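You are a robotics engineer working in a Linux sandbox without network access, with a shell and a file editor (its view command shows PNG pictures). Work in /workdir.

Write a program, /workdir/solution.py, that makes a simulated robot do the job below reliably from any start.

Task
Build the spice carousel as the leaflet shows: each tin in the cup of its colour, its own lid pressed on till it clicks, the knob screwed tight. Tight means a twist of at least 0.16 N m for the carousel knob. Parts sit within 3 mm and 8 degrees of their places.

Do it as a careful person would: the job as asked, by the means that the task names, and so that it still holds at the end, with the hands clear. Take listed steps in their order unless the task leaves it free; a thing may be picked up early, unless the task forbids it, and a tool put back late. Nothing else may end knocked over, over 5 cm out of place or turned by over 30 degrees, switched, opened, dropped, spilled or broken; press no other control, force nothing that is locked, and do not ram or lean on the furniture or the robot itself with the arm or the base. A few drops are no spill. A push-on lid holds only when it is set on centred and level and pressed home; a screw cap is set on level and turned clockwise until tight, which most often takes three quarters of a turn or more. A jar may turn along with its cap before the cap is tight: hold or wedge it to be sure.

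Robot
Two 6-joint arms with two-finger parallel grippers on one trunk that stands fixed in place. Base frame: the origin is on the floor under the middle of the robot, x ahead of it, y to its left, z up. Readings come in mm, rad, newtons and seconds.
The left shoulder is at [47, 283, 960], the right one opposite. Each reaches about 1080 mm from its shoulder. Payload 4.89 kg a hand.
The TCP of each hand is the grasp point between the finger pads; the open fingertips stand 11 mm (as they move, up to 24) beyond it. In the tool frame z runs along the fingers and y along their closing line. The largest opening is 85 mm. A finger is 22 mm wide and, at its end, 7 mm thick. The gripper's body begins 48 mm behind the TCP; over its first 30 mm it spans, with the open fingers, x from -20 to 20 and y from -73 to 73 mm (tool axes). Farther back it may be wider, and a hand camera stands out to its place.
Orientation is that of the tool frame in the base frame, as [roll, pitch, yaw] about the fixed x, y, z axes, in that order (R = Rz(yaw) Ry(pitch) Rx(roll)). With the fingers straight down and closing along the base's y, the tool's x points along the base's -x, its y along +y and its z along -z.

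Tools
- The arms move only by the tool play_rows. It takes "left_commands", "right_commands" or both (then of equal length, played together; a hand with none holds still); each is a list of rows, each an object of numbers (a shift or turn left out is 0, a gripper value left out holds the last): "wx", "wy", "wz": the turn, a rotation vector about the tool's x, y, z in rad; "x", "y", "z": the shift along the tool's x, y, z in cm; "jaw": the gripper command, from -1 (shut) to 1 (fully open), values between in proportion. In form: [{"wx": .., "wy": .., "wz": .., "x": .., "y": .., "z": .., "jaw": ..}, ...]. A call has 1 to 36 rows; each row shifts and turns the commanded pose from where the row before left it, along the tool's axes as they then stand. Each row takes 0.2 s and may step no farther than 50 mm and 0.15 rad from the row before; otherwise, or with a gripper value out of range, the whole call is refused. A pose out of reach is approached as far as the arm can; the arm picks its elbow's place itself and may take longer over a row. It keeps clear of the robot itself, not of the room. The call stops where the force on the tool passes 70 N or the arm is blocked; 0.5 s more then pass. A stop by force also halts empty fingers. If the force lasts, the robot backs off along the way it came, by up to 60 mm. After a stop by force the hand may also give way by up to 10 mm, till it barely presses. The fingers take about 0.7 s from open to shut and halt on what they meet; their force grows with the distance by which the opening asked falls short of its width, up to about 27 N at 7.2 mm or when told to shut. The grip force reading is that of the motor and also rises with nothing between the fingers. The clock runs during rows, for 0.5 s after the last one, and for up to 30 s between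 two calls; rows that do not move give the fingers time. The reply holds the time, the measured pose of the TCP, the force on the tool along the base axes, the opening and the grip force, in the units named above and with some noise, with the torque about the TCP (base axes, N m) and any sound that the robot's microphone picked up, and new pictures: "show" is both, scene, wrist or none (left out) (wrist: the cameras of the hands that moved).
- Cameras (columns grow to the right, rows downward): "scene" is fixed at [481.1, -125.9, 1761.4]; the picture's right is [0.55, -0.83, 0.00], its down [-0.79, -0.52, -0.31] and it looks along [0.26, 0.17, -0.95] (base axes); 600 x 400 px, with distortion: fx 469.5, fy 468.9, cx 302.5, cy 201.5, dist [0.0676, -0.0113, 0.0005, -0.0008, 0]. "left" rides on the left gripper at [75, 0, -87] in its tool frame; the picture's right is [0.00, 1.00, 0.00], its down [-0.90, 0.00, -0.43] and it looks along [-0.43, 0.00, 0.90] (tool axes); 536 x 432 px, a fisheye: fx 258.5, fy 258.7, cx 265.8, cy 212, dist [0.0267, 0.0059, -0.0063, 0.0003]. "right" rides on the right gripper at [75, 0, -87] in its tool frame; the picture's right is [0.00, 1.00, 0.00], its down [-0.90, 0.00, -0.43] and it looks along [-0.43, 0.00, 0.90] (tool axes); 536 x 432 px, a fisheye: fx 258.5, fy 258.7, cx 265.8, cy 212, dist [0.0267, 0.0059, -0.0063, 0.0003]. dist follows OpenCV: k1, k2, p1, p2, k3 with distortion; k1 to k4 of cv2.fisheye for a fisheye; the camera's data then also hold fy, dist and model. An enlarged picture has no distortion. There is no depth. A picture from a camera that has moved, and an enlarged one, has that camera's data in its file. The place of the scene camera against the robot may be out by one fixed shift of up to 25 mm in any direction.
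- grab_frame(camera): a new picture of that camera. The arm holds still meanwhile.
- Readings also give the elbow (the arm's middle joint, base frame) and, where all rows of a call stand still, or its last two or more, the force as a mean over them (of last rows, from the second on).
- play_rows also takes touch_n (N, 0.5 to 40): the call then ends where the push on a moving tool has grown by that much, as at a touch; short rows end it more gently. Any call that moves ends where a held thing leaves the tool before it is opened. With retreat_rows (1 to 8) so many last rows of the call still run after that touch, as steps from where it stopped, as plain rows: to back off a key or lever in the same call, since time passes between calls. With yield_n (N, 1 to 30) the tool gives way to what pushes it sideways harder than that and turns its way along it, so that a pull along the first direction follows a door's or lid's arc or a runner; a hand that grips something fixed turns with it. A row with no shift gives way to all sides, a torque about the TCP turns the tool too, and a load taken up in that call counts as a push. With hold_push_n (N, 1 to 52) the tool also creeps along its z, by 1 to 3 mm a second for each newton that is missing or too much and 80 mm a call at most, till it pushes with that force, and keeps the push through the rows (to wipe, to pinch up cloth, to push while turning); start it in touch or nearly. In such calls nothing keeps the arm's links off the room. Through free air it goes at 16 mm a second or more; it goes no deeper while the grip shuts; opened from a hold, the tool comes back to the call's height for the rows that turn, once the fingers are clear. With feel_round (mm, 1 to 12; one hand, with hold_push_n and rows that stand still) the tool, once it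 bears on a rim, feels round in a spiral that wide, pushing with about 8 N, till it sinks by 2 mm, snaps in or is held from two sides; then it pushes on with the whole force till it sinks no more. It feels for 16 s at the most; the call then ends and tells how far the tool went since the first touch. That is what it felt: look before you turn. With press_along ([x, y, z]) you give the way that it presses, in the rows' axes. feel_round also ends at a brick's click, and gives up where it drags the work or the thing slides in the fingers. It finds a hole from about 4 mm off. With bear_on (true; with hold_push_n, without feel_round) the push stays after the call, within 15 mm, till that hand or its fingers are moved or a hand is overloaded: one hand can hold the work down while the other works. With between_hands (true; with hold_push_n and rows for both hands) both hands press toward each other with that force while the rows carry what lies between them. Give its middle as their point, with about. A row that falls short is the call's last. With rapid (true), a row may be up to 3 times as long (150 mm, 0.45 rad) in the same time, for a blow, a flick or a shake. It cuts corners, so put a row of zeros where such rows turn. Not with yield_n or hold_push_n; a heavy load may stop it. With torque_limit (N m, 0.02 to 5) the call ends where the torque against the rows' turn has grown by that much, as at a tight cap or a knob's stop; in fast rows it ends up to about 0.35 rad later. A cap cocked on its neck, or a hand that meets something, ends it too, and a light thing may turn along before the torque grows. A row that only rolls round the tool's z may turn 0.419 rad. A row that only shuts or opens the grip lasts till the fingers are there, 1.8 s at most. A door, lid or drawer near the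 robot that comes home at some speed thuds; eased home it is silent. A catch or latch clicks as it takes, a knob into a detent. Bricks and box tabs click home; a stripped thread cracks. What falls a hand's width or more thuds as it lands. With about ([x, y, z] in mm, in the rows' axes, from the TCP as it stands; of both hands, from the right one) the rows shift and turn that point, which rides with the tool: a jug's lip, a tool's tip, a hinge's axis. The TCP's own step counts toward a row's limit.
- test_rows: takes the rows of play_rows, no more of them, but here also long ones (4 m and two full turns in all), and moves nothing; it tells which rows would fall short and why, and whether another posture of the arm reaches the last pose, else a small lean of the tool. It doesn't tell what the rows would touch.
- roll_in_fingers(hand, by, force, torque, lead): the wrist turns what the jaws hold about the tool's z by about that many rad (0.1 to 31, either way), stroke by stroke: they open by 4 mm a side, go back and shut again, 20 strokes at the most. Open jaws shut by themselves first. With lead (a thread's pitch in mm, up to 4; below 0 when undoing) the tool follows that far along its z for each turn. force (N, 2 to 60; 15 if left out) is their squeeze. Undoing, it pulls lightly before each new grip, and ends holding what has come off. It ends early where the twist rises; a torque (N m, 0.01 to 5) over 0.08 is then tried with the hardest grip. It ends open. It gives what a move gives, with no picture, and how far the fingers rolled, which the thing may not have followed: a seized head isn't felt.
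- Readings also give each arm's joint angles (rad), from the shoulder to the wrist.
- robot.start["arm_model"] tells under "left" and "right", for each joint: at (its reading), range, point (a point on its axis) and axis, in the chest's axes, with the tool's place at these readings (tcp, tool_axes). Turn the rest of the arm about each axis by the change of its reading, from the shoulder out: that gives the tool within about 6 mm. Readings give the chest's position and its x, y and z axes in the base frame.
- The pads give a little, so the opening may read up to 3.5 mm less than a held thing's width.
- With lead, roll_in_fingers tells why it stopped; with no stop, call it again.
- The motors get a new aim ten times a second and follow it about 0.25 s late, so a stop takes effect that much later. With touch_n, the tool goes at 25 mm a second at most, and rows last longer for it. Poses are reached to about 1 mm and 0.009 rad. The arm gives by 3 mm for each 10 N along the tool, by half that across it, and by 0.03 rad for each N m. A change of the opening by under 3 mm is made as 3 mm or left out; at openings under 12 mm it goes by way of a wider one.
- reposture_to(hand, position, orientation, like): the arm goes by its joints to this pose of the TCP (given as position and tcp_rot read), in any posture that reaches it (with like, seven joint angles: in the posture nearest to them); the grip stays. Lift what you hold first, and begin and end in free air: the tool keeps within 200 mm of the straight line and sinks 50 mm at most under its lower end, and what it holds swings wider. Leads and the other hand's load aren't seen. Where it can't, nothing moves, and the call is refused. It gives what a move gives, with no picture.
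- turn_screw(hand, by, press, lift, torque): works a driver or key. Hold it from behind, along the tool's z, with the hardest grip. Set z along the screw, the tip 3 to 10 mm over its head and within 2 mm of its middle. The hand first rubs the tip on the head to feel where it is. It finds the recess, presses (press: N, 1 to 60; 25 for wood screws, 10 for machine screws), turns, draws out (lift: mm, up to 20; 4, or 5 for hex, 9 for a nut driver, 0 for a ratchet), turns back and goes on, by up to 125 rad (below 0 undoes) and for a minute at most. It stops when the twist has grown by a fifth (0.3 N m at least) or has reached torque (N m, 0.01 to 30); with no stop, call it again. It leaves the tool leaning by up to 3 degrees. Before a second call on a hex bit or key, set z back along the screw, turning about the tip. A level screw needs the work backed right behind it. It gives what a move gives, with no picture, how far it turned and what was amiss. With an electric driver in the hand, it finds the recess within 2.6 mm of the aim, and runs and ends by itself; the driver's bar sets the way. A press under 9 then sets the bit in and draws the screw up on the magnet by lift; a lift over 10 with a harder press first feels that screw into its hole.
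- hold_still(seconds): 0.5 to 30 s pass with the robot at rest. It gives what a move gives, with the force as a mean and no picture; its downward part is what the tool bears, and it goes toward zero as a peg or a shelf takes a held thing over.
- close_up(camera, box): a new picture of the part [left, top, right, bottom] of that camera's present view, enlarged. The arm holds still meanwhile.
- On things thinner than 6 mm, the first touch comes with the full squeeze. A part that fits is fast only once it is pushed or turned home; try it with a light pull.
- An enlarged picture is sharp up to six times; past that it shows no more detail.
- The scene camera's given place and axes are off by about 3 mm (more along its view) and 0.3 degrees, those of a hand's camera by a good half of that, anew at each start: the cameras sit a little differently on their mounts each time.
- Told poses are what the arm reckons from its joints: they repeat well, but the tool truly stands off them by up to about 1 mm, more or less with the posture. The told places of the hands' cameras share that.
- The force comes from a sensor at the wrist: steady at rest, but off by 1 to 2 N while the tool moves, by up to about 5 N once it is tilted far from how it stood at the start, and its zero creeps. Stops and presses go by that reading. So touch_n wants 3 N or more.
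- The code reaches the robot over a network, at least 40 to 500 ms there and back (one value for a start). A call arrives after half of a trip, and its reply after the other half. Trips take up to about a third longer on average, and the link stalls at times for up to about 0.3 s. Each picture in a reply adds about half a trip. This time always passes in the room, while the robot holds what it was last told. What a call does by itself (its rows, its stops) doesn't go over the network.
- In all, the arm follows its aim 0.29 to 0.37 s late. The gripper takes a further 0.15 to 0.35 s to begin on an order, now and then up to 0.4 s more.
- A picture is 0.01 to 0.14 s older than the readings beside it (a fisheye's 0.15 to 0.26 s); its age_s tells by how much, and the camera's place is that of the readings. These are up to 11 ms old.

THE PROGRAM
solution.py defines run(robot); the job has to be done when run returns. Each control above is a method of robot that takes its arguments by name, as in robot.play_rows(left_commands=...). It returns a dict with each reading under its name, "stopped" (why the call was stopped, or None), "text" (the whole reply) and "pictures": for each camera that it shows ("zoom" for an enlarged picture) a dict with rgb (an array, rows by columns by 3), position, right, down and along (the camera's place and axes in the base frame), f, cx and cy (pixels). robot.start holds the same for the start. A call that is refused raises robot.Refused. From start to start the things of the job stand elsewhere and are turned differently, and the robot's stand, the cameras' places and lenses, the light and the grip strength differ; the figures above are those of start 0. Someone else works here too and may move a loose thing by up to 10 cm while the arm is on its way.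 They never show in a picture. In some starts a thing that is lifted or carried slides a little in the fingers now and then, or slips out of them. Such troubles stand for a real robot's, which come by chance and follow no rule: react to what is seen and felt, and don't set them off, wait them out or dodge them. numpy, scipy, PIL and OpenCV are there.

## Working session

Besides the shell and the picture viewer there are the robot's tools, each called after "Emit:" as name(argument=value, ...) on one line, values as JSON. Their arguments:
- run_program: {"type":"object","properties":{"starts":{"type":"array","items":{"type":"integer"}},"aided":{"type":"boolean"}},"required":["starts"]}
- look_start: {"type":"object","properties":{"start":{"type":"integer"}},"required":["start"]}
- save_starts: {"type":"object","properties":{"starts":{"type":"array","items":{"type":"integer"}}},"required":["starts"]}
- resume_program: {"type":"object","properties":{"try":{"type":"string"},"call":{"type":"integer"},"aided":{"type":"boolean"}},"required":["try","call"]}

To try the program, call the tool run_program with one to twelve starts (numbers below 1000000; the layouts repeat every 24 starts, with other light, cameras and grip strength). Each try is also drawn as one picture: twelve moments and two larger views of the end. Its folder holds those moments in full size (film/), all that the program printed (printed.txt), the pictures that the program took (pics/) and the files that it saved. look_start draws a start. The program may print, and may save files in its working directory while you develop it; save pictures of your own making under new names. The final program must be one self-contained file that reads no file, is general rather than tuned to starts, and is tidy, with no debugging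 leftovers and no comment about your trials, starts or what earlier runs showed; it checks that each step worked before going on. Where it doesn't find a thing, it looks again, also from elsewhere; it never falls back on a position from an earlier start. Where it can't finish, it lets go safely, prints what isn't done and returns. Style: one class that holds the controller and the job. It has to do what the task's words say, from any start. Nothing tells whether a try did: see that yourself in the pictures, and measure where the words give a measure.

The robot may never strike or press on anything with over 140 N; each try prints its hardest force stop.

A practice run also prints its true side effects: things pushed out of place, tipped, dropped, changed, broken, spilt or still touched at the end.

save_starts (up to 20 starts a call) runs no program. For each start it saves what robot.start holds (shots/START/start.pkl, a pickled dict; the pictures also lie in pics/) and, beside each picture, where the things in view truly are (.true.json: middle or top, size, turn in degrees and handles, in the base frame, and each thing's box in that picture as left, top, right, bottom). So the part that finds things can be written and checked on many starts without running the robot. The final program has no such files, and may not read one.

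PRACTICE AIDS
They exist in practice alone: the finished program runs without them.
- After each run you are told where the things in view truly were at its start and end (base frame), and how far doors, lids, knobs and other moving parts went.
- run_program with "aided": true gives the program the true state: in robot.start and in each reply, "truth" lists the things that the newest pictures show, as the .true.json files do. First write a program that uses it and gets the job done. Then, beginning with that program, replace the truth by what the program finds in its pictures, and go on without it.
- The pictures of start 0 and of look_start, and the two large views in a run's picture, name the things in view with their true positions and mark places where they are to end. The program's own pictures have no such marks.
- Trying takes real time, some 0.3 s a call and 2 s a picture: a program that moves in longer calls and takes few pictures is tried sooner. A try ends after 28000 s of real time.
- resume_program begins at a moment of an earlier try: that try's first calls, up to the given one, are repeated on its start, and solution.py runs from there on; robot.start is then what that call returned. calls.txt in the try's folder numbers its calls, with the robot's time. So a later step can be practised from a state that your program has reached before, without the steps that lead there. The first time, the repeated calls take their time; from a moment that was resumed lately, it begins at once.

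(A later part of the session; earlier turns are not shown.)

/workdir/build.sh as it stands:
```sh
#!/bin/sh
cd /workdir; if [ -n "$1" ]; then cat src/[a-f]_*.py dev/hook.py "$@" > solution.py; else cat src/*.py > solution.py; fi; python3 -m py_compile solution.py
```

```bash
cd /workdir && cat src/d_plan.py src/e_handle.py
```

```text
    # ---- planning ----

    @staticmethod
    def standing(part):
        return part.rot[2, 2] > 0.9

    def holder(self, part):
        return next((hand for hand in self.hands.values() if hand.held is part), None)

    def others(self, part):
        return [other for other in self.parts.values() if other.name != part.name]

    @staticmethod
    def size(part):
        """A part's radius and length."""
        return np.max(PROFILES[part.kind], 0)

    @staticmethod
    def spin(rot):
        return np.degrees(np.arctan2(-rot[0, 1], rot[1, 1]))

    def columns(self, parts, clutter=True):
        """Parts and clutter as upright columns (x, y, radius, top, half side of a square that the radius rounds)."""
        columns = list(self.clutter) if clutter else []
        for part in parts:
            for kind, offset in self.solids(part):
                profile = np.array(PROFILES[kind])
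                if self.standing(part):
                    rings = [(r, z) for r, z in profile if not ((profile[:, 0] > r - 0.5) & (profile[:, 1] > z + 0.5)).any()]
                else:
                    rings = [(profile[:, 0].max(), z) for z in np.linspace(0.15, 0.85, 4) * profile[:, 1].max()]
                for radius, height in rings:
                    x, y, z = part.pos + part.rot @ (offset + UP * height)
                    columns.append((x, y, radius, z + radius * np.hypot(*part.rot[:2, 2]), 0))
        return np.array(columns).reshape(-1, 5)

    @staticmethod
    def aside(points, columns):
        """The level distances from points to the sides of columns."""
        dx, dy = (np.maximum(abs(points[..., k] - columns[..., k]) - columns[..., 4], 0) for k in (0, 1))
        return np.hypot(dx, dy) - columns[..., 2]

    def clearance(self, poses, gap, columns):
        """How far the hand stays from the table and the columns at each pose; the fingertips may come down close."""
        local = self.hand_points(gap)
        points = poses[:, None, :3] + local @ self.frame(poses).transpose(0, 2, 1)
        heights = points[..., 2] + 12 * (local[:, 2] > self.tip(gap) - 20)
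        room = heights.min(1) - self.table
        for column in columns[self.aside(poses.mean(0), columns) < 230]:
            low = heights.min(0) < column[3] + 25
            apart = np.maximum(self.aside(points[:, low], column), heights[:, low] - column[3])
            room = np.minimum(room, apart.min(1, initial=25))
        return room

    def arm_room(self, hand, poses, columns):
        """For each pose: the reach to spare, and how far the wrist's housings stay from the table and the columns."""
        spare, housings = self.posture(hand, poses)
        housings = housings[:, :, None]
        apart = np.hypot(np.maximum(self.aside(housings, columns), 0), np.maximum(housings[..., 2] - columns[:, 3], 0))
        return spare, np.minimum(apart.min((1, 2), initial=np.inf), housings[..., 2].min((1, 2)) - self.table) - HOUSING_RADIUS

    def level(self, poses, local, columns):
        """The least heights at which points in the tool frame pass safely over everything."""
        points = local @ self.frame(poses).transpose(0, 2, 1)
        level = self.table + LOOSE_HEIGHT - points[..., 2].min(1)
        for column in columns[columns[:, 3] > self.table + LOOSE_HEIGHT]:
            over = self.aside(points + poses[:, None, :3], column) < (8 if column[4] else 28)
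            level = np.maximum(level, np.where(over, column[3] - points[..., 2], 0).max(1))
        return level + HEADROOM

    def swept_points(self, gap, part=None, grip=None):
        """Points of the hand and of the part that it holds, in the tool frame."""
        points = [self.hand_points(gap)]
        if part is not None:
            ring = np.exp(2j * np.pi * np.arange(16) / 16)
            points += [np.c_[r * ring.real, r * ring.imag, z + 0 * ring.real] @ grip[1].T + grip[0]
                       for radius, z in PROFILES[part.kind] for r in (radius, radius / 2)]
        return np.concatenate(points)

    def route(self, hand, start, goal, local, columns):
        """Waypoints from above one pose to above another, bent towards the arm where its reach asks for it."""
        change = abs(goal - start)
        count = int(max(np.hypot(*change[:2]) / 30, change[3] / 7, change[4] / 7)) + 2
        for bend in (0, 40, 80, 130, 190):
            poses = np.linspace(start, goal, count)
            inward = hand.base[:2] - poses[:, :2]
            swell = bend * np.sin(np.linspace(0, np.pi, count))[:, None]
            poses[:, :2] += swell * inward / np.linalg.norm(inward, axis=1, keepdims=True)
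            poses[:, 2] = np.maximum(self.level(poses, local, columns), poses[:, 2])
            for _ in range(8):
                poses[self.arm_room(hand, poses, columns)[1] < 12, 2] += 20
            need = poses[:, 2]
            need = np.max([need, np.r_[need[1:], 0], np.r_[0, need[:-1]]], 0)
            poses[:, 2] = np.minimum(np.maximum.accumulate(need), np.maximum.accumulate(need[::-1])[::-1])
            if self.posture(hand, poses)[0].min() > 3:
                return poses
        return None

    def pose_costs(self, hand, poses, gap, columns, rise):
        """A cost for working at each pose and rising from it: infinite without the reach or the room."""
        spare, apart = self.arm_room(hand, poses, columns)
        spare = np.minimum(spare, self.posture(hand, poses + [0, 0, rise, 0, 0])[0])
        usable = (spare > 10) & (apart > 14)
        room = np.full(len(poses), -1.0)
        if usable.any():
            room[usable] = self.clearance(poses[usable], gap, columns)
        out = poses[:, :2] - hand.base[:2]
        twist = abs(poses[:, 3] - np.degrees(np.arctan2(out[:, 1], out[:, 0])))
        costs = np.maximum(11 - room, 0) ** 2 / 8 + np.maximum(40 - spare, 0) ** 2 / 100 + (twist / 90) ** 2
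        return np.where(room > 2.5, costs, np.inf)

    def endwise(self, part, yaw):
        return not self.standing(part) and abs(np.sin(np.radians(yaw - self.spin(part.rot)))) > 0.7

    def width(self, part, yaw):
        return self.size(part)[1] if self.endwise(part, yaw) else GRIPS[part.kind][0]

    def grasp_poses(self, part, yaws, tilt):
        """The hand poses that take a part at a group of yaws."""
        _, low, slack = GRIPS[part.kind]
        sine, cosine = abs(np.sin(np.radians(tilt))), np.cos(np.radians(tilt))
        if self.standing(part):
            corner = max(11 - slack / max(sine, 0.01), 0)
            anchor, depth = part.pos + UP * (low + (11 - corner) * sine), 0
        else:
            anchor = self.middle(part) if self.endwise(part, yaws[0]) else part.pos + part.rot[:, 2] * LYING_GRIPS[part.kind]
            corner = 3 * sine
            depth = min((anchor[2] - self.table - 2 - (11 - corner) * sine) / cosine, 12)
        poses = np.c_[np.zeros((len(yaws), 3)), yaws, np.full(len(yaws), tilt)]
        poses[:, :3] = anchor - self.frame(poses) @ [np.sign(tilt) * corner, 0, self.tip(self.width(part, yaws[0])) - depth]
        return poses

    def grasp_yaws(self, part, upright=False):
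        """Groups of yaws for taking a part; within a group the part lies alike in the hand."""
        if self.standing(part):
            return [YAWS]
        return [self.spin(part.rot) + turn + np.array([-360.0, 0, 360]) for turn in ((0, 180) if upright else (0, 180, 90, -90))]

    def seat_poses(self, grip, seat, yaws, tilt=None):
        """The hand poses that put the held part on a seat: upright, unless the hand is to keep a tilt."""
        if tilt is None:
            tilt = np.degrees(np.arctan2(-grip[1][0, 2], -grip[1][2, 2]))
        poses = np.c_[np.zeros((len(yaws), 3)), yaws, np.full(len(yaws), tilt)]
        poses[:, :3] = seat - self.frame(poses) @ grip[0]
        return poses

    def grip_at(self, pose, part):
        axes = self.frame(pose)
        return axes.T @ (part.pos - pose[:3]), axes.T @ part.rot

    def plan(self, part, seat, rise, spin=None, upright=True, tilts=TILTS):
        """Chooses the hand, the grasp and the yaw for putting a part on a seat that is entered from rise above it."""
        around, rest = self.columns(self.others(part) + [part]), self.columns(self.others(part))
        options = []
        for tilt in tilts:
            for hand in self.hands.values():
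                base_cost = (tilt / 18) ** 2 + max(-hand.side * part.pos[1], 0) / 40 + (hand is not self.active)
                if sum(option[0] < base_cost for option in options) >= 6:
                    continue
                for group in self.grasp_yaws(part, upright):
                    width, grasps = self.width(part, group[0]), self.grasp_poses(part, group, tilt)
                    seats = self.seat_poses(self.grip_at(grasps[0], part), seat, YAWS, None if upright else tilt)
                    if abs(seats[0, 4]) > 62:
                        continue
                    taking = self.pose_costs(hand, grasps, min(width + OPEN_BY, 85), around, 85)
                    if np.isinf(taking.min()):
                        continue
                    turns = YAWS - group[:, None]
                    costs = base_cost + taking[:, None] + self.pose_costs(hand, seats, width + RELEASE_BY, rest, rise + 40)
                    costs += abs(turns) / 90 + (max(abs(seats[0, 4]) - 45, 0) / 8) ** 2
                    if spin is not None:
                        costs[abs((self.spin(part.rot) + turns - spin + 180) % 360 - 180) > 5] = np.inf
                    for index in np.argsort(costs, axis=None)[:3]:
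                        row, column = np.unravel_index(index, costs.shape)
                        options.append((costs[row, column], hand, grasps[row], seats[column]))
        for cost, hand, grasp, goal in sorted(options, key=lambda option: option[0]):
            local = self.swept_points(self.width(part, grasp[3]), part, self.grip_at(grasp, part))
            if np.isfinite(cost) and self.route(hand, grasp, goal, local, rest) is not None:
                return SimpleNamespace(hand=hand, grasp=grasp, goal=goal, cost=cost, seat=seat, upright=upright)
        return SimpleNamespace(hand=None, cost=np.inf)

    def ground_for(self, radius):
        """Points of the table that can bear a part, and their distances from the nearer and the farther arm."""
        points = WORKSPACE[::2, ::2][self.ground[::2, ::2] > radius + 22]
        return points, *np.sort([np.linalg.norm(points - hand.base[:2], axis=1) for hand in self.hands.values()], 0)

    def free_spots(self, part, reserved=()):
        """A few roomy places on the table for a part, the best first."""
        radius = self.size(part)[0] if self.standing(part) else self.size(part)[1] / 2
        points, near, far = self.ground_for(radius)
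        columns = np.vstack([self.columns(self.others(part)), *reserved])
        room = self.aside(points[:, None], columns).min(1) - radius
        costs = np.maximum(75 - room, 0) ** 2 / 200 + np.maximum(near - 830, 0) / 15 + np.maximum(far - 900, 0) / 60
        costs = np.where(room > 12, costs + np.linalg.norm(points - part.pos[:2], axis=1) / 100, np.inf)
        spots = []
        while len(spots) < 8 and np.isfinite(costs.min()):
            spots.append(points[costs.argmin()])
            costs[np.linalg.norm(points - spots[-1], axis=1) < 70] = np.inf
        return spots

    def plan_aside(self, part, onward=None, reserved=(), upright=True):
        """Plans moving a part to a roomy place; onward(part) plans what follows from there.

        A part that stays lying is turned with its top towards the robot.
        """
        best = SimpleNamespace(hand=None, cost=np.inf)
        for rank, spot in enumerate(self.free_spots(part, reserved)):
            if upright:
                plan = self.plan(part, np.r_[spot, self.table], 40)
            else:
                plan = self.plan(part, np.r_[spot + [self.size(part)[1] / 2, 0], part.pos[2]], 40, 180, False)
            plan.cost += rank / 2
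            if onward and plan.cost < best.cost:
                plan.cost += onward(SimpleNamespace(**{**vars(part), "pos": plan.seat, "rot": np.eye(3)})).cost
            best = min(best, plan, key=lambda option: option.cost)
            if best.cost < 8 + 2 * rank:
                break
        return best

    def building_site(self):
        """Where the foot should stand for the arms to reach the whole carousel, and the parts that are in the way there."""
        foot = self.parts["foot"]
        points, near, far = self.ground_for(self.size(foot)[0])
        costs = np.maximum(near - 832, 0) ** 2 / 60 + np.maximum(far - 840, 0) ** 2 / 300
        costs += np.linalg.norm(points - foot.pos[:2], axis=1) / 60
        costs[(near > 872) | (self.aside(points[:, None], self.clutter).min(1) < 100)] = np.inf
        rooms = {part.name: self.aside(points[:, None], self.columns([part], False)).min(1) for part in self.others(foot)}
        for name, room in rooms.items():
            costs += np.where(room < 76, 150 if name in DECKS else 20, np.maximum(95 - room, 0) ** 2 / 100)
        best = costs.argmin()
        return np.r_[points[best], self.table], [self.parts[name] for name, room in rooms.items() if room[best] < 76]

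    # ---- moving and looking ----

    def travel(self, hand, goal):
        """Goes up, over and down to a pose, after sending the other arm out of the way."""
        if self.active not in (None, hand):
            self.travel(self.active, self.active.home)
        self.active = hand
        route = self.route(hand, hand.pose, goal, self.swept_points(hand.gap, hand.held, hand.grip), self.obstacles(hand))
        if route is None:
            raise RuntimeError(f"the {hand.name} arm has no way to its goal")
        self.move(hand, *route, goal, step=45.0)

    def move(self, hand, *waypoints, **options):
        """A move that nothing should stop, and in which nothing should be lost."""
        stopped = self.glide(hand, *waypoints, **options)
        self.check_hold(hand)
        if stopped:
            raise RuntimeError(f"the {hand.name} hand was stopped: {stopped}")

    def obstacles(self, hand):
        return self.columns(part for part in self.parts.values() if part is not hand.held)

    def above(self, hand, pose):
        """The pose raised to a safe height."""
        local = self.swept_points(hand.gap, hand.held, hand.grip)
        return np.r_[pose[:2], max(self.level(pose[None], local, self.obstacles(hand))[0], pose[2]), pose[3:]]

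    def check_hold(self, hand):
        """Updates the pose of the held part, and raises if it has left the fingers."""
        part = hand.held
        if part is None:
            return
        position, axes = self.measured(hand.name)
        part.pos, part.rot = position + axes @ hand.grip[0], axes @ hand.grip[1]
        gap = float(self.reading(hand, "finger_gap"))
        if gap < 0.6 * hand.gap or "left the tool" in (self.state["stopped"] or ""):
            hand.held, hand.gap = None, gap
            raise RuntimeError(f"the {part.name} slipped out of the fingers")

    def note_grip(self, hand):
        position, axes = self.measured(hand.name)
        hand.grip = (axes.T @ (hand.held.pos - position), axes.T @ hand.held.rot)

    def freedoms(self, part, shift, lift):
        """The twists by which a resting part may differ from its supposed pose."""
        spin = 0.1 * (part.kind == "deck" or not self.standing(part))
        return np.diag([shift, shift, lift, 0, 0, spin])

    def sight(self, hand, part, search, lift=0.6):
        """Looks at a resting part and fits it."""
        size = self.size(part)
        view = self.snap(hand, self.middle(part), np.hypot(size[0], size[1] / 2) + search + 4)
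        freedoms = self.freedoms(part, search / 2, lift)
        swing = 0 if not freedoms[5, 5] else 30 if part.seated else 10
        found = self.fit(view, part, freedoms, search, self.others(part), UP * np.radians(np.arange(-swing, swing + 1, 5))[:, None])
        if part.colour in HUES and part.kind != "washer" and self.likeness([view], found, part.colour) < 0.2:
            found.score = 0.0
        return found

    def sight_in_hand(self, hand):
        """Looks at the held part and corrects the record of how it lies in the fingers. Tells whether it has slid."""
        part = hand.held
        position, axes = self.measured(hand.name)
        size = self.size(part)
        view = self.snap(hand, self.middle(part), np.hypot(size[0], size[1] / 2) + 12)
        x, y, z = axes.T
        none = np.zeros(3)
        ways = np.array([[*x, *none], [*z, *none], [*y, *none], [*none, *y], [*none, *x], [*none, *part.rot[:, 2]]])
        spin, pivot = 0.03 * (part.kind == "deck"), position + z * (self.tip(hand.gap) - 5)
        kept = self.fit(view, part, ways * np.c_[[0.7, 0.4, 0.3, 0.005, 0.002, spin]], 1.5, pivot=pivot)
        slid = self.fit(view, part, ways * np.c_[[3, 3, 0.3, 0.05, 0.002, spin]], 10, (),
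                        y * np.radians(np.arange(-20, 21, 4))[:, None], pivot)
        found = slid if slid.score > kept.score + 0.1 else kept
        if found.score < FAINT_SCORE:
            raise RuntimeError(f"the {part.name} can't be made out in the fingers")
        part.pos, part.rot = found.pos, found.rot
        self.note_grip(hand)
        return found is slid

    # ---- taking and setting down ----

    def take(self, part, planner):
        """Picks a part up as the planner says, asking it again if the part is found elsewhere. Returns the plan."""
        for _ in range(4):
            plan = planner()
            if plan.hand is None:
                raise RuntimeError(f"there is no way to take the {part.name}")
            hand, planned, width = plan.hand, self.middle(part), self.width(part, plan.grasp[3])
            self.jaws(hand, width + OPEN_BY)
            self.travel(hand, self.above(hand, plan.grasp))
            self.locate(hand, part)
            yaws = np.concatenate(self.grasp_yaws(part))
            grasp = self.grasp_poses(part, [yaws[abs(yaws - plan.grasp[3]).argmin()]], plan.grasp[4])[0]
            if np.linalg.norm(self.middle(part) - planned) < 5 and abs(grasp[3] - plan.grasp[3]) < 8:
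                break
        else:
            raise RuntimeError(f"the {part.name} is not where it was seen")
        self.heard = ""
        self.move(hand, np.r_[grasp[:2], hand.pose[2], grasp[3:]],
                  np.r_[grasp[:2], min(hand.pose[2], grasp[2] + 60), grasp[3:]])
        self.move(hand, grasp, step=5.0, touch_n=7.0)
        if abs(self.jaws(hand, 0) - width + 1) > 4:
            self.jaws(hand, width + OPEN_BY)
            raise RuntimeError(f"the fingers missed the {part.name}")
        hand.way_back = SimpleNamespace(hand=hand, goal=grasp, seat=part.pos, upright=self.standing(part))
        hand.held, part.steady = part, False
        self.note_grip(hand)
        hand.grip[0][1] -= (hand.grip[0] + hand.grip[1][:, 2] * self.size(part)[1] / 2)[1]
        self.move(hand, grasp + [0, 0, 12, 0, 0], step=6.0)
        return plan

    def shortfall(self, hand, goal):
        return self.measured(hand.name)[0][2] - goal[2]

    def lower(self, hand, goal):
        """Lowers the held part straight down until it bears. Returns how far above the goal that was."""
        for height, step, force in ((4.0, 5.0, 7.0), (-2.5, 1.3, 5.0)):
            if hand.pose[2] > goal[2] + height:
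                stopped = self.glide(hand, np.r_[hand.pose[:2], goal[2] + height, hand.pose[3:]],
                                     step=step, free=False, touch_n=force)
                self.check_hold(hand)
                if stopped:
                    break
        return self.shortfall(hand, goal)

    def feel_in(self, hand):
        """Lets the held part feel round for its hole with a light push."""
        self.call("play_rows", **{hand.name + "_commands": [{}] * 3}, hold_push_n=5.0, feel_round=3.0,
                  press_along=(-hand.aim[1][2]).tolist())
        self.resync(hand)
        self.check_hold(hand)

    def let_go(self, hand):
        hand.held = None
        self.jaws(hand, hand.gap + RELEASE_BY)
        self.move(hand, self.above(hand, hand.pose), step=25.0)

    def look_beside(self, hand, goal):
        """Carries the held part to a pose beside its goal, from which the camera sees the seat."""
        offset = (self.size(hand.held)[0] + 32) * np.r_[self.frame(goal)[:, 1], 0, 0]
        top = self.above(hand, goal)
        poses = np.array([self.above(hand, top + offset), self.above(hand, top - offset)])
        self.travel(hand, poses[self.posture(hand, poses)[0].argmax()])
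```

```bash
cd /workdir && cat src/f_job.py src/z_run.py dev/hook.py dev/r1.py
```

```text
    # ---- the job ----

    def seat(self, part):
        """Where the underside of a part belongs."""
        if part.name in LEVELS:
            return np.r_[self.parts["foot"].pos[:2], self.table + LEVELS[part.name]]
        support = self.support(part)
        if part.kind == "lid":
            return support.pos + UP * LID_SEAT
        return support.pos + support.rot @ self.cup_offset(DECKS[support.name].index(part.colour)) + UP * CUP_FLOOR

    def support(self, part):
        """The part that shows where this one belongs."""
        if part.kind == "lid":
            return self.parts[part.colour + " tin"]
        if part.name in LEVELS:
            return self.parts[{"washer": "foot", "herb deck": "foot", "knob": "spice deck"}.get(part.name, "herb deck")]
        return self.parts[next(deck for deck, colours in DECKS.items() if part.colour in colours)]

    def rise(self, part):
        """How far above its seat a part first meets the carousel."""
        return POST_TOP - LEVELS[part.name] if part.name in LEVELS else 14.0

    def wanted_spin(self, part):
        return self.spin(self.parts["herb deck"].rot) + 180 if part.name == "spice deck" else None

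    def update_support(self, hand, part):
        """Looks at what the part goes on, and moves the record of the carousel along with it."""
        support = self.support(part)
        found = self.sight(hand, support, 9)
        if found.score < FAINT_SCORE:
            raise RuntimeError(f"the {support.name} is not where it was left")
        if support.name in LEVELS:
            self.parts["foot"].pos[:2], support.rot = found.pos[:2], found.rot
            for other in self.parts.values():
                if other.seated:
                    other.pos = self.seat(other)
        else:
            support.pos = np.r_[found.pos[:2], support.pos[2]]

    def set_aside(self, part, onward=None, reserved=(), upright=True):
        self.set_down(self.take(part, lambda: self.plan_aside(part, onward, reserved, upright)))

    def set_down(self, plan):
        """Puts the held part on the table as planned."""
        hand, part = plan.hand, plan.hand.held
        self.travel(hand, self.above(hand, plan.goal))
        with suppress(RuntimeError):
            self.sight_in_hand(hand)
        goal = self.seat_poses(hand.grip, plan.seat, plan.goal[3:4], None if plan.upright else plan.goal[4])[0]
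        self.move(hand, np.r_[goal[:2], hand.pose[2], goal[3:]])
        if self.lower(hand, goal) > 8 and plan is not hand.way_back:
            raise RuntimeError(f"the {part.name} met something on its way down to the table")
        if plan.upright:
            part.pos[2], part.rot = self.table, self.turn(UP, self.spin(part.rot))
        self.let_go(hand)
        self.locate(hand, part)

    def place_foot(self, foot):
        """Stands the foot within the reach of both arms."""
        site, in_the_way = self.building_site()
        for part in in_the_way:
            self.set_aside(part, None, [(*site[:2], 85, self.table, 0)], self.standing(part))
        if np.linalg.norm(site - foot.pos) > 10:
            self.set_down(self.take(foot, lambda: self.plan(foot, site, 40)))
        foot.seated = True

    def bring(self, part, tilts=TILTS):
        """Takes a part and holds it just over its seat. Returns the hand and the pose that seats it."""
        def planner(posed=part):
            return self.plan(posed, self.seat(part), self.rise(part), self.wanted_spin(part), tilts=tilts)
        if not self.standing(part):
            if self.plan_aside(part).cost > 16:
                self.set_aside(part, upright=False)
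            self.set_aside(part, planner)
        elif planner().cost > 14 and self.plan_aside(part, planner).cost < planner().cost:
            self.set_aside(part, planner)
        plan = self.take(part, planner)
        hand, yaw, first_grip = plan.hand, plan.goal[3], plan.hand.grip
        self.look_beside(hand, plan.goal)
        self.update_support(hand, part)
        for look in range(6):
            slid = self.sight_in_hand(hand)
            if slid and part.kind == "lid":
                self.move(hand, hand.pose + [0, 0, 10, 0, 0])
                continue
            if self.wanted_spin(part) is not None:
                yaw = hand.pose[3] + (self.wanted_spin(part) - self.spin(part.rot) + 180) % 360 - 180
            goal, planned = (self.seat_poses(grip, self.seat(part), [yaw])[0] for grip in (hand.grip, first_grip))
            if abs(goal - planned).max() > 14:
                break
            self.move(hand, np.r_[goal[:2], hand.pose[2], goal[3:]], goal + [0, 0, self.rise(part) + 7, 0, 0])
            # Over its tin a lid can't be told from it, so the look from beside it has to do.
            if not slid and (look or part.kind == "lid"):
                return hand, goal
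        raise RuntimeError(f"the {part.name} has slid too far in the fingers")

    def fit_on(self, part):
        """Sets a part on the post or into its cup."""
        hand, goal = self.bring(part)
        self.ease_down(hand, goal, 6)
        part.pos, part.rot = self.seat(part), self.turn(UP, self.spin(part.rot))
        self.let_go(hand)
        self.confirm(hand, part)

    def ease_down(self, hand, goal, slack):
        """Lowers the held part to within slack of its goal, feeling for the hole where it catches."""
        for _ in range(4):
            if self.lower(hand, goal) < slack:
                return
            self.feel_in(hand)
        raise RuntimeError(f"the {hand.held.name} does not go down to its seat")

    def confirm(self, hand, part):
        """Looks whether a part sits in its place."""
        if part.name not in LEVELS:
            self.update_support(hand, part)
        part.pos = self.seat(part)
        found = self.sight(hand, part, 5, 1.5)
        if found.score < FOUND_SCORE or abs(found.pos - part.pos).max() > 3.5:
            raise RuntimeError(f"the {part.name} does not sit in its place")
        part.seated = True

    def push(self, hand, depth, force):
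        """Pushes down slowly until the force is met. Tells whether the lid has clicked by then."""
        self.glide(hand, hand.pose - [0, 0, depth, 0, 0], step=1.0, free=False, touch_n=force)
        return "snap" in self.heard or "click" in self.heard

    def press_lid(self, lid):
        """Sets a lid on its tin and presses it home; if it slides in the fingers, their tips press it."""
        hand, goal = self.bring(lid)
        self.ease_down(hand, goal, 8)
        clicked = any(self.push(hand, self.shortfall(hand, goal) + 6, force) for force in (8, 12))
        lid.pos, lid.rot = self.seat(lid), np.eye(3)
        self.let_go(hand)
        if not clicked:
            self.jaws(hand, 0)
            top = np.r_[lid.pos + UP * self.size(lid)[1] - self.frame(goal)[:, 2] * self.tip(0), goal[3:]]
            self.move(hand, np.r_[top[:2], hand.pose[2], top[3:]], top + [0, 0, 12, 0, 0])
            clicked = self.push(hand, 24, 30)
            self.move(hand, self.above(hand, hand.pose), step=25.0)
        if not clicked:
            raise RuntimeError(f"the {lid.name} did not click")
        lid.seated = True

    def screw_knob(self, knob):
        """Sets the knob on the stud and screws it down; the last turn presses down, so that the foot stays still."""
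        hand, goal = self.bring(knob, (0,))
        self.ease_down(hand, goal, THREAD_LENGTH + 3)
        hand.held, turned = None, 0.0
        while turned < 2 * np.pi * (THREAD_LENGTH / THREAD_PITCH + 1.5):
            reply = self.call("roll_in_fingers", hand=hand.name, by=12.0, force=20.0, torque=KNOB_TWIST, lead=THREAD_PITCH)
            turned += reply["fingers rolled"]
            if reply["stopped"]:
                break
        self.resync(hand)
        hand.gap = float(self.reading(hand, "finger_gap"))
        self.move(hand, np.r_[goal[:3], hand.pose[3], goal[4]], goal)
        self.jaws(hand, 0)
        reply = self.call("play_rows", **{hand.name + "_commands": [{}] * 4 + [{"wz": 0.02}] * 30},
                          hold_push_n=8.0, torque_limit=KNOB_TWIST)
        self.resync(hand)
        knob.pos, knob.rot = self.seat(knob), np.eye(3)
        self.let_go(hand)
        self.confirm(hand, knob)
        if not reply["stopped"]:
            raise RuntimeError("the knob is not tight")

    def steps(self):
        steps = [(self.place_foot, "foot")]
        for below, deck in (("washer", "herb deck"), ("spacer", "spice deck")):
            steps += [(self.fit_on, name) for name in (below, deck, *(colour + " tin" for colour in DECKS[deck]))]
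            steps += [(self.press_lid, colour + " lid") for colour in DECKS[deck] if colour in OPEN_TINS]
        return steps + [(self.screw_knob, "knob")]

    def free_hand(self):
        """Lifts the working hand clear and puts back what it still holds."""
        hand = self.active
        self.move(hand, self.above(hand, hand.pose), step=15.0)
        if hand.held is not None:
            self.set_down(hand.way_back)

    def complete(self, step, part):
        """Does one step; after a mishap it looks the table over again and starts the step afresh."""
        for attempt in range(ATTEMPTS):
            try:
                if attempt:
                    self.survey()
                if part.name not in self.parts:
                    raise RuntimeError(f"the {part.name} is nowhere to be seen")
                return step(part)
            except (RuntimeError, self.robot.Refused) as mishap:
                print(f"Mishap with the {part.name}: {mishap}.")
                with suppress(RuntimeError, self.robot.Refused):
                    self.free_hand()
        raise RuntimeError(f"the {part.name} could not be fitted")

    def build(self):
        """Does the whole job and says how it ended."""
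        self.active = self.hands["left"]
        try:
            self.survey()
            for step, name in self.steps():
                self.complete(step, self.kit[name])
            print("The carousel is built.")
        except (RuntimeError, self.robot.Refused) as mishap:
            left = ", ".join(name for _, name in self.steps() if not self.kit[name].seated)
            print(f"Stopped, as {mishap}. Not fitted: {left}.")
        with suppress(RuntimeError, self.robot.Refused):
            self.travel(self.active, self.active.home)


def run(robot):
    CarouselBuilder(robot).build()


# ======== dev hook ========
import pickle, os, json, time
NAMES={'carousel foot':('foot','foot'),'thrust washer':('washer','washer'),'spacer tube':('spacer','spacer'),'herb deck':('herb deck','deck'),'spice deck':('spice deck','deck'),
 'thyme tin':('green tin','open tin'),'sage tin':('teal tin','closed tin'),'basil tin':('purple tin','closed tin'),'chili tin':('red tin','open tin'),'annatto tin':('orange tin','open tin'),
 'mustard tin':('yellow tin','closed tin'),'green tin lid':('green lid','lid'),'red tin lid':('red lid','lid'),'orange tin lid':('orange lid','lid'),'carousel knob':('knob','knob')}
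class Spy:
    def __init__(s,robot,b=None):
        s.r=robot; s.start=robot.start; s.Refused=robot.Refused; s.n=0; s.f=open('log.txt','w',buffering=1); s.truth={}; s.note(robot.start)
    def note(s,r):
        t=r.get('truth') or []
        if isinstance(t,dict): t=t.get('things',[])
        for x in t: s.truth[NAMES.get(x['name'],(x['name'],))[0]]=x
    def log(s,*a): print(*a,file=s.f)
    def __getattr__(s,name):
        def f(**k):
            r=getattr(s.r,name)(**k); s.n+=1; s.note(r)
            if name!='close_up':
                h=k.get('hand') or ('left' if 'left_commands' in k else 'right')
                rows=k.get(h+'_commands',[])
                o={a:b for a,b in k.items() if 'commands' not in a}
                snd=[l for l in r['text'].split('\n') if not l.startswith(('left_','right_','time_s','chest','truth','stopped in','left joints','right joints'))]
                s.log(f"  #{s.n} {r.get('time_s')} {name[:4]} {h[0]} n={len(rows)} {o or ''} p={r.get(h+'_position')} F={r.get(h+'_force')} T={r.get(h+'_wrist_torque')} gap={r.get(h+'_finger_gap')} {(r['stopped'] or '').replace('the force on the tool changed by as much as was asked','TOUCH').split('; the commanded')[0]} | {' '.join(snd)[:400]}")
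            return r
        return f
class Dev(CarouselBuilder):
    pic=0
    def fit(self,view,part,*a,**k):
        q=super().fit(view,part,*a,**k)
        if getattr(self,'quiet',0): return q
        t=self.robot.truth.get(part.name); held=self.holder(self.parts.get(part.name,part))
        Dev.pic+=1
        self.robot.log(f"  fit {self.robot.n} {part.name}{' (held)' if held else ''} d={(q.pos-part.pos).round(1)} rot={np.degrees(Rotation.from_matrix(q.rot@part.rot.T).as_rotvec()).round(1)} sc={q.score:.2f} n={q.edge_count} mid={self.middle(q).round(1)}", f"true={t['centre']} tilt={t['tilt']}" if t else '')
        im=np.ascontiguousarray(view.rgb[...,::-1]); blockers=list(a[2]) if len(a)>2 else []
        pts,_=self.contour(view,q,blockers,2.0)
        for u in self.project(view,pts@q.rot.T+q.pos): cv2.circle(im,tuple(np.round(u).astype(int).tolist()),1,(255,0,255),-1)
        cv2.putText(im,f"{self.robot.n} {part.name} {q.score:.2f}",(4,22),0,.7,(255,255,0),2)
        cv2.imwrite(f"f{self.robot.n:03d}_{Dev.pic:03d}.jpg",im)
        return q
    def plan(self,part,*a,**k):
        t=time.process_time(); p=super().plan(part,*a,**k)
        self.robot.log('  plan',part.name,p.hand and (p.hand.name,p.grasp.round(0).astype(int).tolist(),p.goal.round(0).astype(int).tolist(),round(float(p.cost),1)),round(time.process_time()-t,1))
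        return p
    def complete(self,step,part):
        self.save(part.name.replace(' ','_')); return super().complete(step,part)
    def free_hand(self):
        import traceback
        self.robot.log('!! MISHAP',traceback.format_exc().splitlines()[-1]); self.save(f'mishap{self.robot.n}'); return super().free_hand()
    def calibrate(self,h):
        super().calibrate(h); self.robot.log('  cal',h.name,round(h.calibration,2),h.camera_shift.round(1))
    def recognise(self,views,found):
        had=set(found); t=time.process_time(); super().recognise(views,found); T=self.robot.truth
        for v in views: v.slopes={}
        pickle.dump(dict(views=views,truth=T),open(f'survey{self.robot.n}.pkl','wb'))
        self.robot.log(f'  survey {self.robot.n} table={self.table:.1f} cpu={time.process_time()-t:.0f} missing={[n for n in self.kit if n not in found]}',
            ' '.join(f"{n}:{p.score:.2f}/{np.linalg.norm(self.middle(p)-T[n]['centre']) if n in T else -1:.0f}" for n,p in found.items() if n not in had))
    def save(self,tag):
        d={k:v for k,v in vars(self).items() if k not in('robot','sections')}; d['state']={k:v for k,v in d['state'].items() if k not in('pictures',)}
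        pickle.dump((d,self.robot.n,self.robot.truth),open(f'ck_{tag}.pkl','wb')); self.robot.log(f'== ck {tag} call {self.robot.n}')
    @classmethod
    def load(cls,robot,path):
        b=cls.__new__(cls); d,n,tr=pickle.load(open(path,'rb')); vars(b).update(d); b.robot=robot; robot.n=n; robot.truth=tr
        b.sections={kind:b.section_mask(p) for kind,p in PROFILES.items()}; return b
def true_parts(b,T):
    b.table=740.; cl=[]
    for n,t in T.items():
        kinds={v[0]:v[1] for v in NAMES.values()}
        if n not in kinds: cl.append((*t['centre'][:2],t['size'][0]/2,t['foot_top_z'][1],0)); continue
        p=SimpleNamespace(name=n,kind=kinds[n],colour=KIT[n][1],steady=False,pos=np.array([*t['centre'][:2],740.]),rot=np.eye(3),seated=False)
        if p.kind=='deck': p.rot=b.turn(UP,t['yaw']+DECK_YAW[n])
        if n=='knob':
            p.rot=b.turn(UP,t['yaw']+KNOB_YAW)@b.turn([0,1,0],83); p.pos=np.array(t['centre'],float)-32*p.rot[:,2]
        b.parts[n]=p
    b.clutter=np.array(cl).reshape(-1,5)
DECK_YAW={'herb deck':150,'spice deck':330}; KNOB_YAW=180
def run(robot):
    import traceback
    b=Dev(Spy(robot))
    try: b.build(); b.save('end')
    except Exception as e:
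        print('CRASH',repr(e)); b.robot.log(traceback.format_exc())
```

```bash
cd /workdir && ./build.sh dev/r1.py; ls runs | tail -20
```

```text
015_start8
016_start0
016_start1
016_start6
016_start9
017_start0
018_start0
019_start0
020_start24
020_start25
020_start26
020_start27
020_start28
020_start29
020_start30
020_start31
020_start32
020_start33
020_start34
020_start35
```

Emit:
run_program(starts=[48,49,50,56], aided=true)

```text
start 48: the program ran to its end; ended at 820 s after 406 calls; force stops 0; side effects: none; picture: runs/021_start48/film.png
truly, at the start (base frame, mm): carousel foot middle [836.0, 13.0, 816.0], turned -63.0 degrees; thrust washer middle [767.0, -80.0, 744.0], turned 124.0 degrees; spacer tube middle [587.0, -71.0, 765.0], turned -125.0 degrees; herb deck middle [864.0, -204.0, 755.0], turned -139.0 degrees; thyme tin middle [782.0, 363.0, 764.0], turned -147.0 degrees; sage tin middle [625.0, 6.0, 766.0], turned -45.0 degrees; basil tin middle [681.0, -73.0, 766.0], turned -126.0 degrees; spice deck middle [867.0, 239.0, 755.0], turned -70.0 degrees; chili tin middle [721.0, 154.0, 764.0], turned 87.0 degrees; annatto tin middle [676.0, 403.0, 764.0], turned 84.0 degrees; mustard tin middle [697.0, -203.0, 766.0], turned 144.0 degrees; green tin lid middle [645.0, 126.0, 746.0], turned -141.0 degrees; red tin lid middle [654.0, 289.0, 746.0], turned -61.0 degrees; orange tin lid middle [585.0, 172.0, 746.0], turned -133.0 degrees; carousel knob middle [628.0, -140.0, 754.0], turned -107.0 degrees; thumb nut middle [665.0, 490.0, 751.0], turned -91.0 degrees
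truly, at the end (base frame, mm): carousel foot middle [775.0, 32.0, 816.0], turned -63.0 degrees; thrust washer middle [775.0, 32.0, 762.0], turned 55.0 degrees; spacer tube middle [775.0, 31.0, 822.0], turned -125.0 degrees; herb deck middle [776.0, 32.0, 782.0], turned -119.0 degrees; thyme tin middle [738.0, 52.0, 797.0], turned -147.0 degrees; sage tin middle [777.0, -10.0, 799.0], turned -45.0 degrees; basil tin middle [812.0, 54.0, 799.0], turned -119.0 degrees; spice deck middle [775.0, 32.0, 862.0], turned -119.0 degrees; chili tin middle [740.0, 9.0, 876.0], turned 87.0 degrees; annatto tin middle [812.0, 10.0, 876.0], turned 84.0 degrees; mustard tin middle [697.0, -203.0, 766.0], turned 144.0 degrees; green tin lid middle [738.0, 52.0, 819.0], turned -142.0 degrees; red tin lid middle [654.0, 289.0, 746.0], turned -61.0 degrees; orange tin lid middle [585.0, 172.0, 746.0], turned -133.0 degrees; carousel knob middle [628.0, -140.0, 754.0], turned -107.0 degrees; thumb nut middle [665.0, 490.0, 751.0], turned -91.0 degrees
Mishap with the purple tin: the purple tin is not where it was seen.
Mishap with the orange tin: the orange tin does not sit in its place.
Mishap with the orange tin: the orange tin is nowhere to be seen.
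Mishap with the orange tin: the orange tin is nowhere to be seen.
Mishap with the orange tin: the orange tin is nowhere to be seen.
Mishap with the orange tin: the orange tin is nowhere to be seen.
Stopped, as the orange tin could not be fitted. Not fitted: orange tin, yellow tin, red lid, orange lid, knob.

start 49: the program ran to its end; ended at 1010 s after 386 calls; force stops 0; side effects: none; picture: runs/021_start49/film.png
truly, at the start (base frame, mm): carousel foot middle [903.0, 10.0, 816.0], turned -91.0 degrees; thrust washer middle [722.0, -106.0, 744.0], turned -96.0 degrees; spacer tube middle [685.0, -172.0, 765.0], turned 62.0 degrees; herb deck middle [940.0, -206.0, 755.0], turned 46.0 degrees; thyme tin middle [863.0, 367.0, 764.0], turned 17.0 degrees; sage tin middle [769.0, -202.0, 766.0], turned 122.0 degrees; basil tin middle [685.0, 46.0, 766.0], turned 132.0 degrees; spice deck middle [936.0, 227.0, 755.0], turned -76.0 degrees; chili tin middle [740.0, 130.0, 764.0], turned -134.0 degrees; annatto tin middle [809.0, 308.0, 764.0], turned 95.0 degrees; mustard tin middle [655.0, -234.0, 766.0], turned 164.0 degrees; green tin lid middle [731.0, 274.0, 746.0], turned 33.0 degrees; red tin lid middle [775.0, 404.0, 746.0], turned -97.0 degrees; orange tin lid middle [674.0, 221.0, 746.0], turned -180.0 degrees; carousel knob middle [790.0, -105.0, 754.0], turned 145.0 degrees; thumb nut middle [735.0, 490.0, 751.0], turned -91.0 degrees
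truly, at the end (base frame, mm): carousel foot middle [793.0, 12.0, 816.0], turned -120.0 degrees; thrust washer middle [793.0, 12.0, 762.0], turned -96.0 degrees; spacer tube middle [794.0, 12.0, 822.0], turned 31.0 degrees; herb deck middle [793.0, 13.0, 782.0], turned 45.0 degrees; thyme tin middle [822.0, -17.0, 797.0], turned -14.0 degrees; sage tin middle [804.0, 54.0, 799.0], turned 112.0 degrees; basil tin middle [753.0, 1.0, 799.0], turned 101.0 degrees; spice deck middle [794.0, 11.0, 862.0], turned 47.0 degrees; chili tin middle [834.0, 23.0, 877.0], turned -143.0 degrees; annatto tin middle [763.0, 39.0, 877.0], turned 65.0 degrees; mustard tin middle [784.0, -30.0, 879.0], turned 134.0 degrees; green tin lid middle [822.0, -17.0, 819.0], turned 3.0 degrees; red tin lid middle [834.0, 23.0, 899.0], turned -124.0 degrees; orange tin lid middle [763.0, 39.0, 899.0], turned 149.0 degrees; carousel knob middle [793.0, 12.0, 910.0], turned 130.0 degrees; thumb nut middle [735.0, 490.0, 751.0], turned -91.0 degrees
Mishap with the washer: the washer does not go down to its seat.
The carousel is built.

start 50: the program ran to its end; ended at 913 s after 373 calls; force stops 0; side effects: none; picture: runs/021_start50/film.png
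truly, at the start (base frame, mm): carousel foot middle [894.0, 103.0, 816.0], turned -77.0 degrees; thrust washer middle [716.0, -48.0, 744.0], turned -48.0 degrees; spacer tube middle [691.0, -111.0, 765.0], turned 172.0 degrees; herb deck middle [930.0, -113.0, 755.0], turned -76.0 degrees; thyme tin middle [769.0, 433.0, 764.0], turned -94.0 degrees; sage tin middle [795.0, -186.0, 766.0], turned -63.0 degrees; basil tin middle [828.0, -12.0, 766.0], turned 139.0 degrees; spice deck middle [936.0, 297.0, 755.0], turned -76.0 degrees; chili tin middle [694.0, 161.0, 764.0], turned 41.0 degrees; annatto tin middle [838.0, 390.0, 764.0], turned -42.0 degrees; mustard tin middle [793.0, -91.0, 766.0], turned -91.0 degrees; green tin lid middle [775.0, 234.0, 746.0], turned 123.0 degrees; red tin lid middle [681.0, 512.0, 746.0], turned 48.0 degrees; orange tin lid middle [721.0, 41.0, 746.0], turned -17.0 degrees; carousel knob middle [706.0, -175.0, 754.0], turned 36.0 degrees; thumb nut middle [735.0, 561.0, 751.0], turned -91.0 degrees
truly, at the end (base frame, mm): carousel foot middle [792.0, 110.0, 816.0], turned -81.0 degrees; thrust washer middle [792.0, 110.0, 762.0], turned -52.0 degrees; spacer tube middle [792.0, 110.0, 822.0], turned 166.0 degrees; herb deck middle [793.0, 110.0, 782.0], turned -57.0 degrees; thyme tin middle [758.0, 87.0, 797.0], turned -98.0 degrees; sage tin middle [830.0, 91.0, 799.0], turned 94.0 degrees; basil tin middle [790.0, 152.0, 799.0], turned 137.0 degrees; spice deck middle [792.0, 110.0, 862.0], turned -58.0 degrees; chili tin middle [792.0, 69.0, 877.0], turned 35.0 degrees; annatto tin middle [826.0, 132.0, 877.0], turned -46.0 degrees; mustard tin middle [754.0, 130.0, 879.0], turned -94.0 degrees; green tin lid middle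 [758.0, 87.0, 819.0], turned 159.0 degrees; red tin lid middle [792.0, 69.0, 899.0], turned 44.0 degrees; orange tin lid middle [826.0, 132.0, 899.0], turned -30.0 degrees; carousel knob middle [792.0, 110.0, 910.0], turned -41.0 degrees; thumb nut middle [735.0, 561.0, 751.0], turned -91.0 degrees
Mishap with the herb deck: the herb deck slipped out of the fingers.
The carousel is built.

start 56: the program ran to its end; ended at 843 s after 351 calls; force stops 0; side effects: none; picture: runs/021_start56/film.png
truly, at the start (base frame, mm): carousel foot middle [868.0, -13.0, 816.0], turned -91.0 degrees; thrust washer middle [653.0, -53.0, 744.0], turned 124.0 degrees; spacer tube middle [694.0, -91.0, 765.0], turned 88.0 degrees; herb deck middle [895.0, -219.0, 755.0], turned -76.0 degrees; thyme tin middle [726.0, 158.0, 764.0], turned -149.0 degrees; sage tin middle [737.0, -326.0, 766.0], turned -120.0 degrees; basil tin middle [721.0, -180.0, 766.0], turned 3.0 degrees; spice deck middle [889.0, 217.0, 755.0], turned -82.0 degrees; chili tin middle [791.0, 114.0, 764.0], turned -170.0 degrees; annatto tin middle [733.0, 294.0, 764.0], turned -169.0 degrees; mustard tin middle [676.0, -282.0, 766.0], turned 118.0 degrees; green tin lid middle [735.0, 55.0, 746.0], turned -137.0 degrees; red tin lid middle [654.0, 132.0, 746.0], turned -123.0 degrees; orange tin lid middle [643.0, 248.0, 746.0], turned -169.0 degrees; carousel knob middle [633.0, -205.0, 754.0], turned 140.0 degrees; thumb nut middle [700.0, 454.0, 751.0], turned -91.0 degrees
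truly, at the end (base frame, mm): carousel foot middle [786.0, -46.0, 816.0], turned -100.0 degrees; thrust washer middle [786.0, -46.0, 762.0], turned 114.0 degrees; spacer tube middle [786.0, -46.0, 822.0], turned 79.0 degrees; herb deck middle [786.0, -47.0, 782.0], turned -73.0 degrees; thyme tin middle [746.0, -60.0, 797.0], turned -156.0 degrees; sage tin middle [817.0, -76.0, 799.0], turned 42.0 degrees; basil tin middle [796.0, -7.0, 799.0], turned -4.0 degrees; spice deck middle [786.0, -46.0, 862.0], turned -71.0 degrees; chili tin middle [778.0, -88.0, 877.0], turned -177.0 degrees; annatto tin middle [824.0, -33.0, 877.0], turned -175.0 degrees; mustard tin middle [754.0, -19.0, 879.0], turned 112.0 degrees; green tin lid middle [746.0, -60.0, 819.0], turned 175.0 degrees; red tin lid middle [778.0, -88.0, 899.0], turned -131.0 degrees; orange tin lid middle [824.0, -33.0, 899.0], turned -178.0 degrees; carousel knob middle [786.0, -46.0, 910.0], turned 158.0 degrees; thumb nut middle [700.0, 454.0, 751.0], turned -91.0 degrees
Mishap with the spice deck: the spice deck is not where it was seen.
The carousel is built.
```

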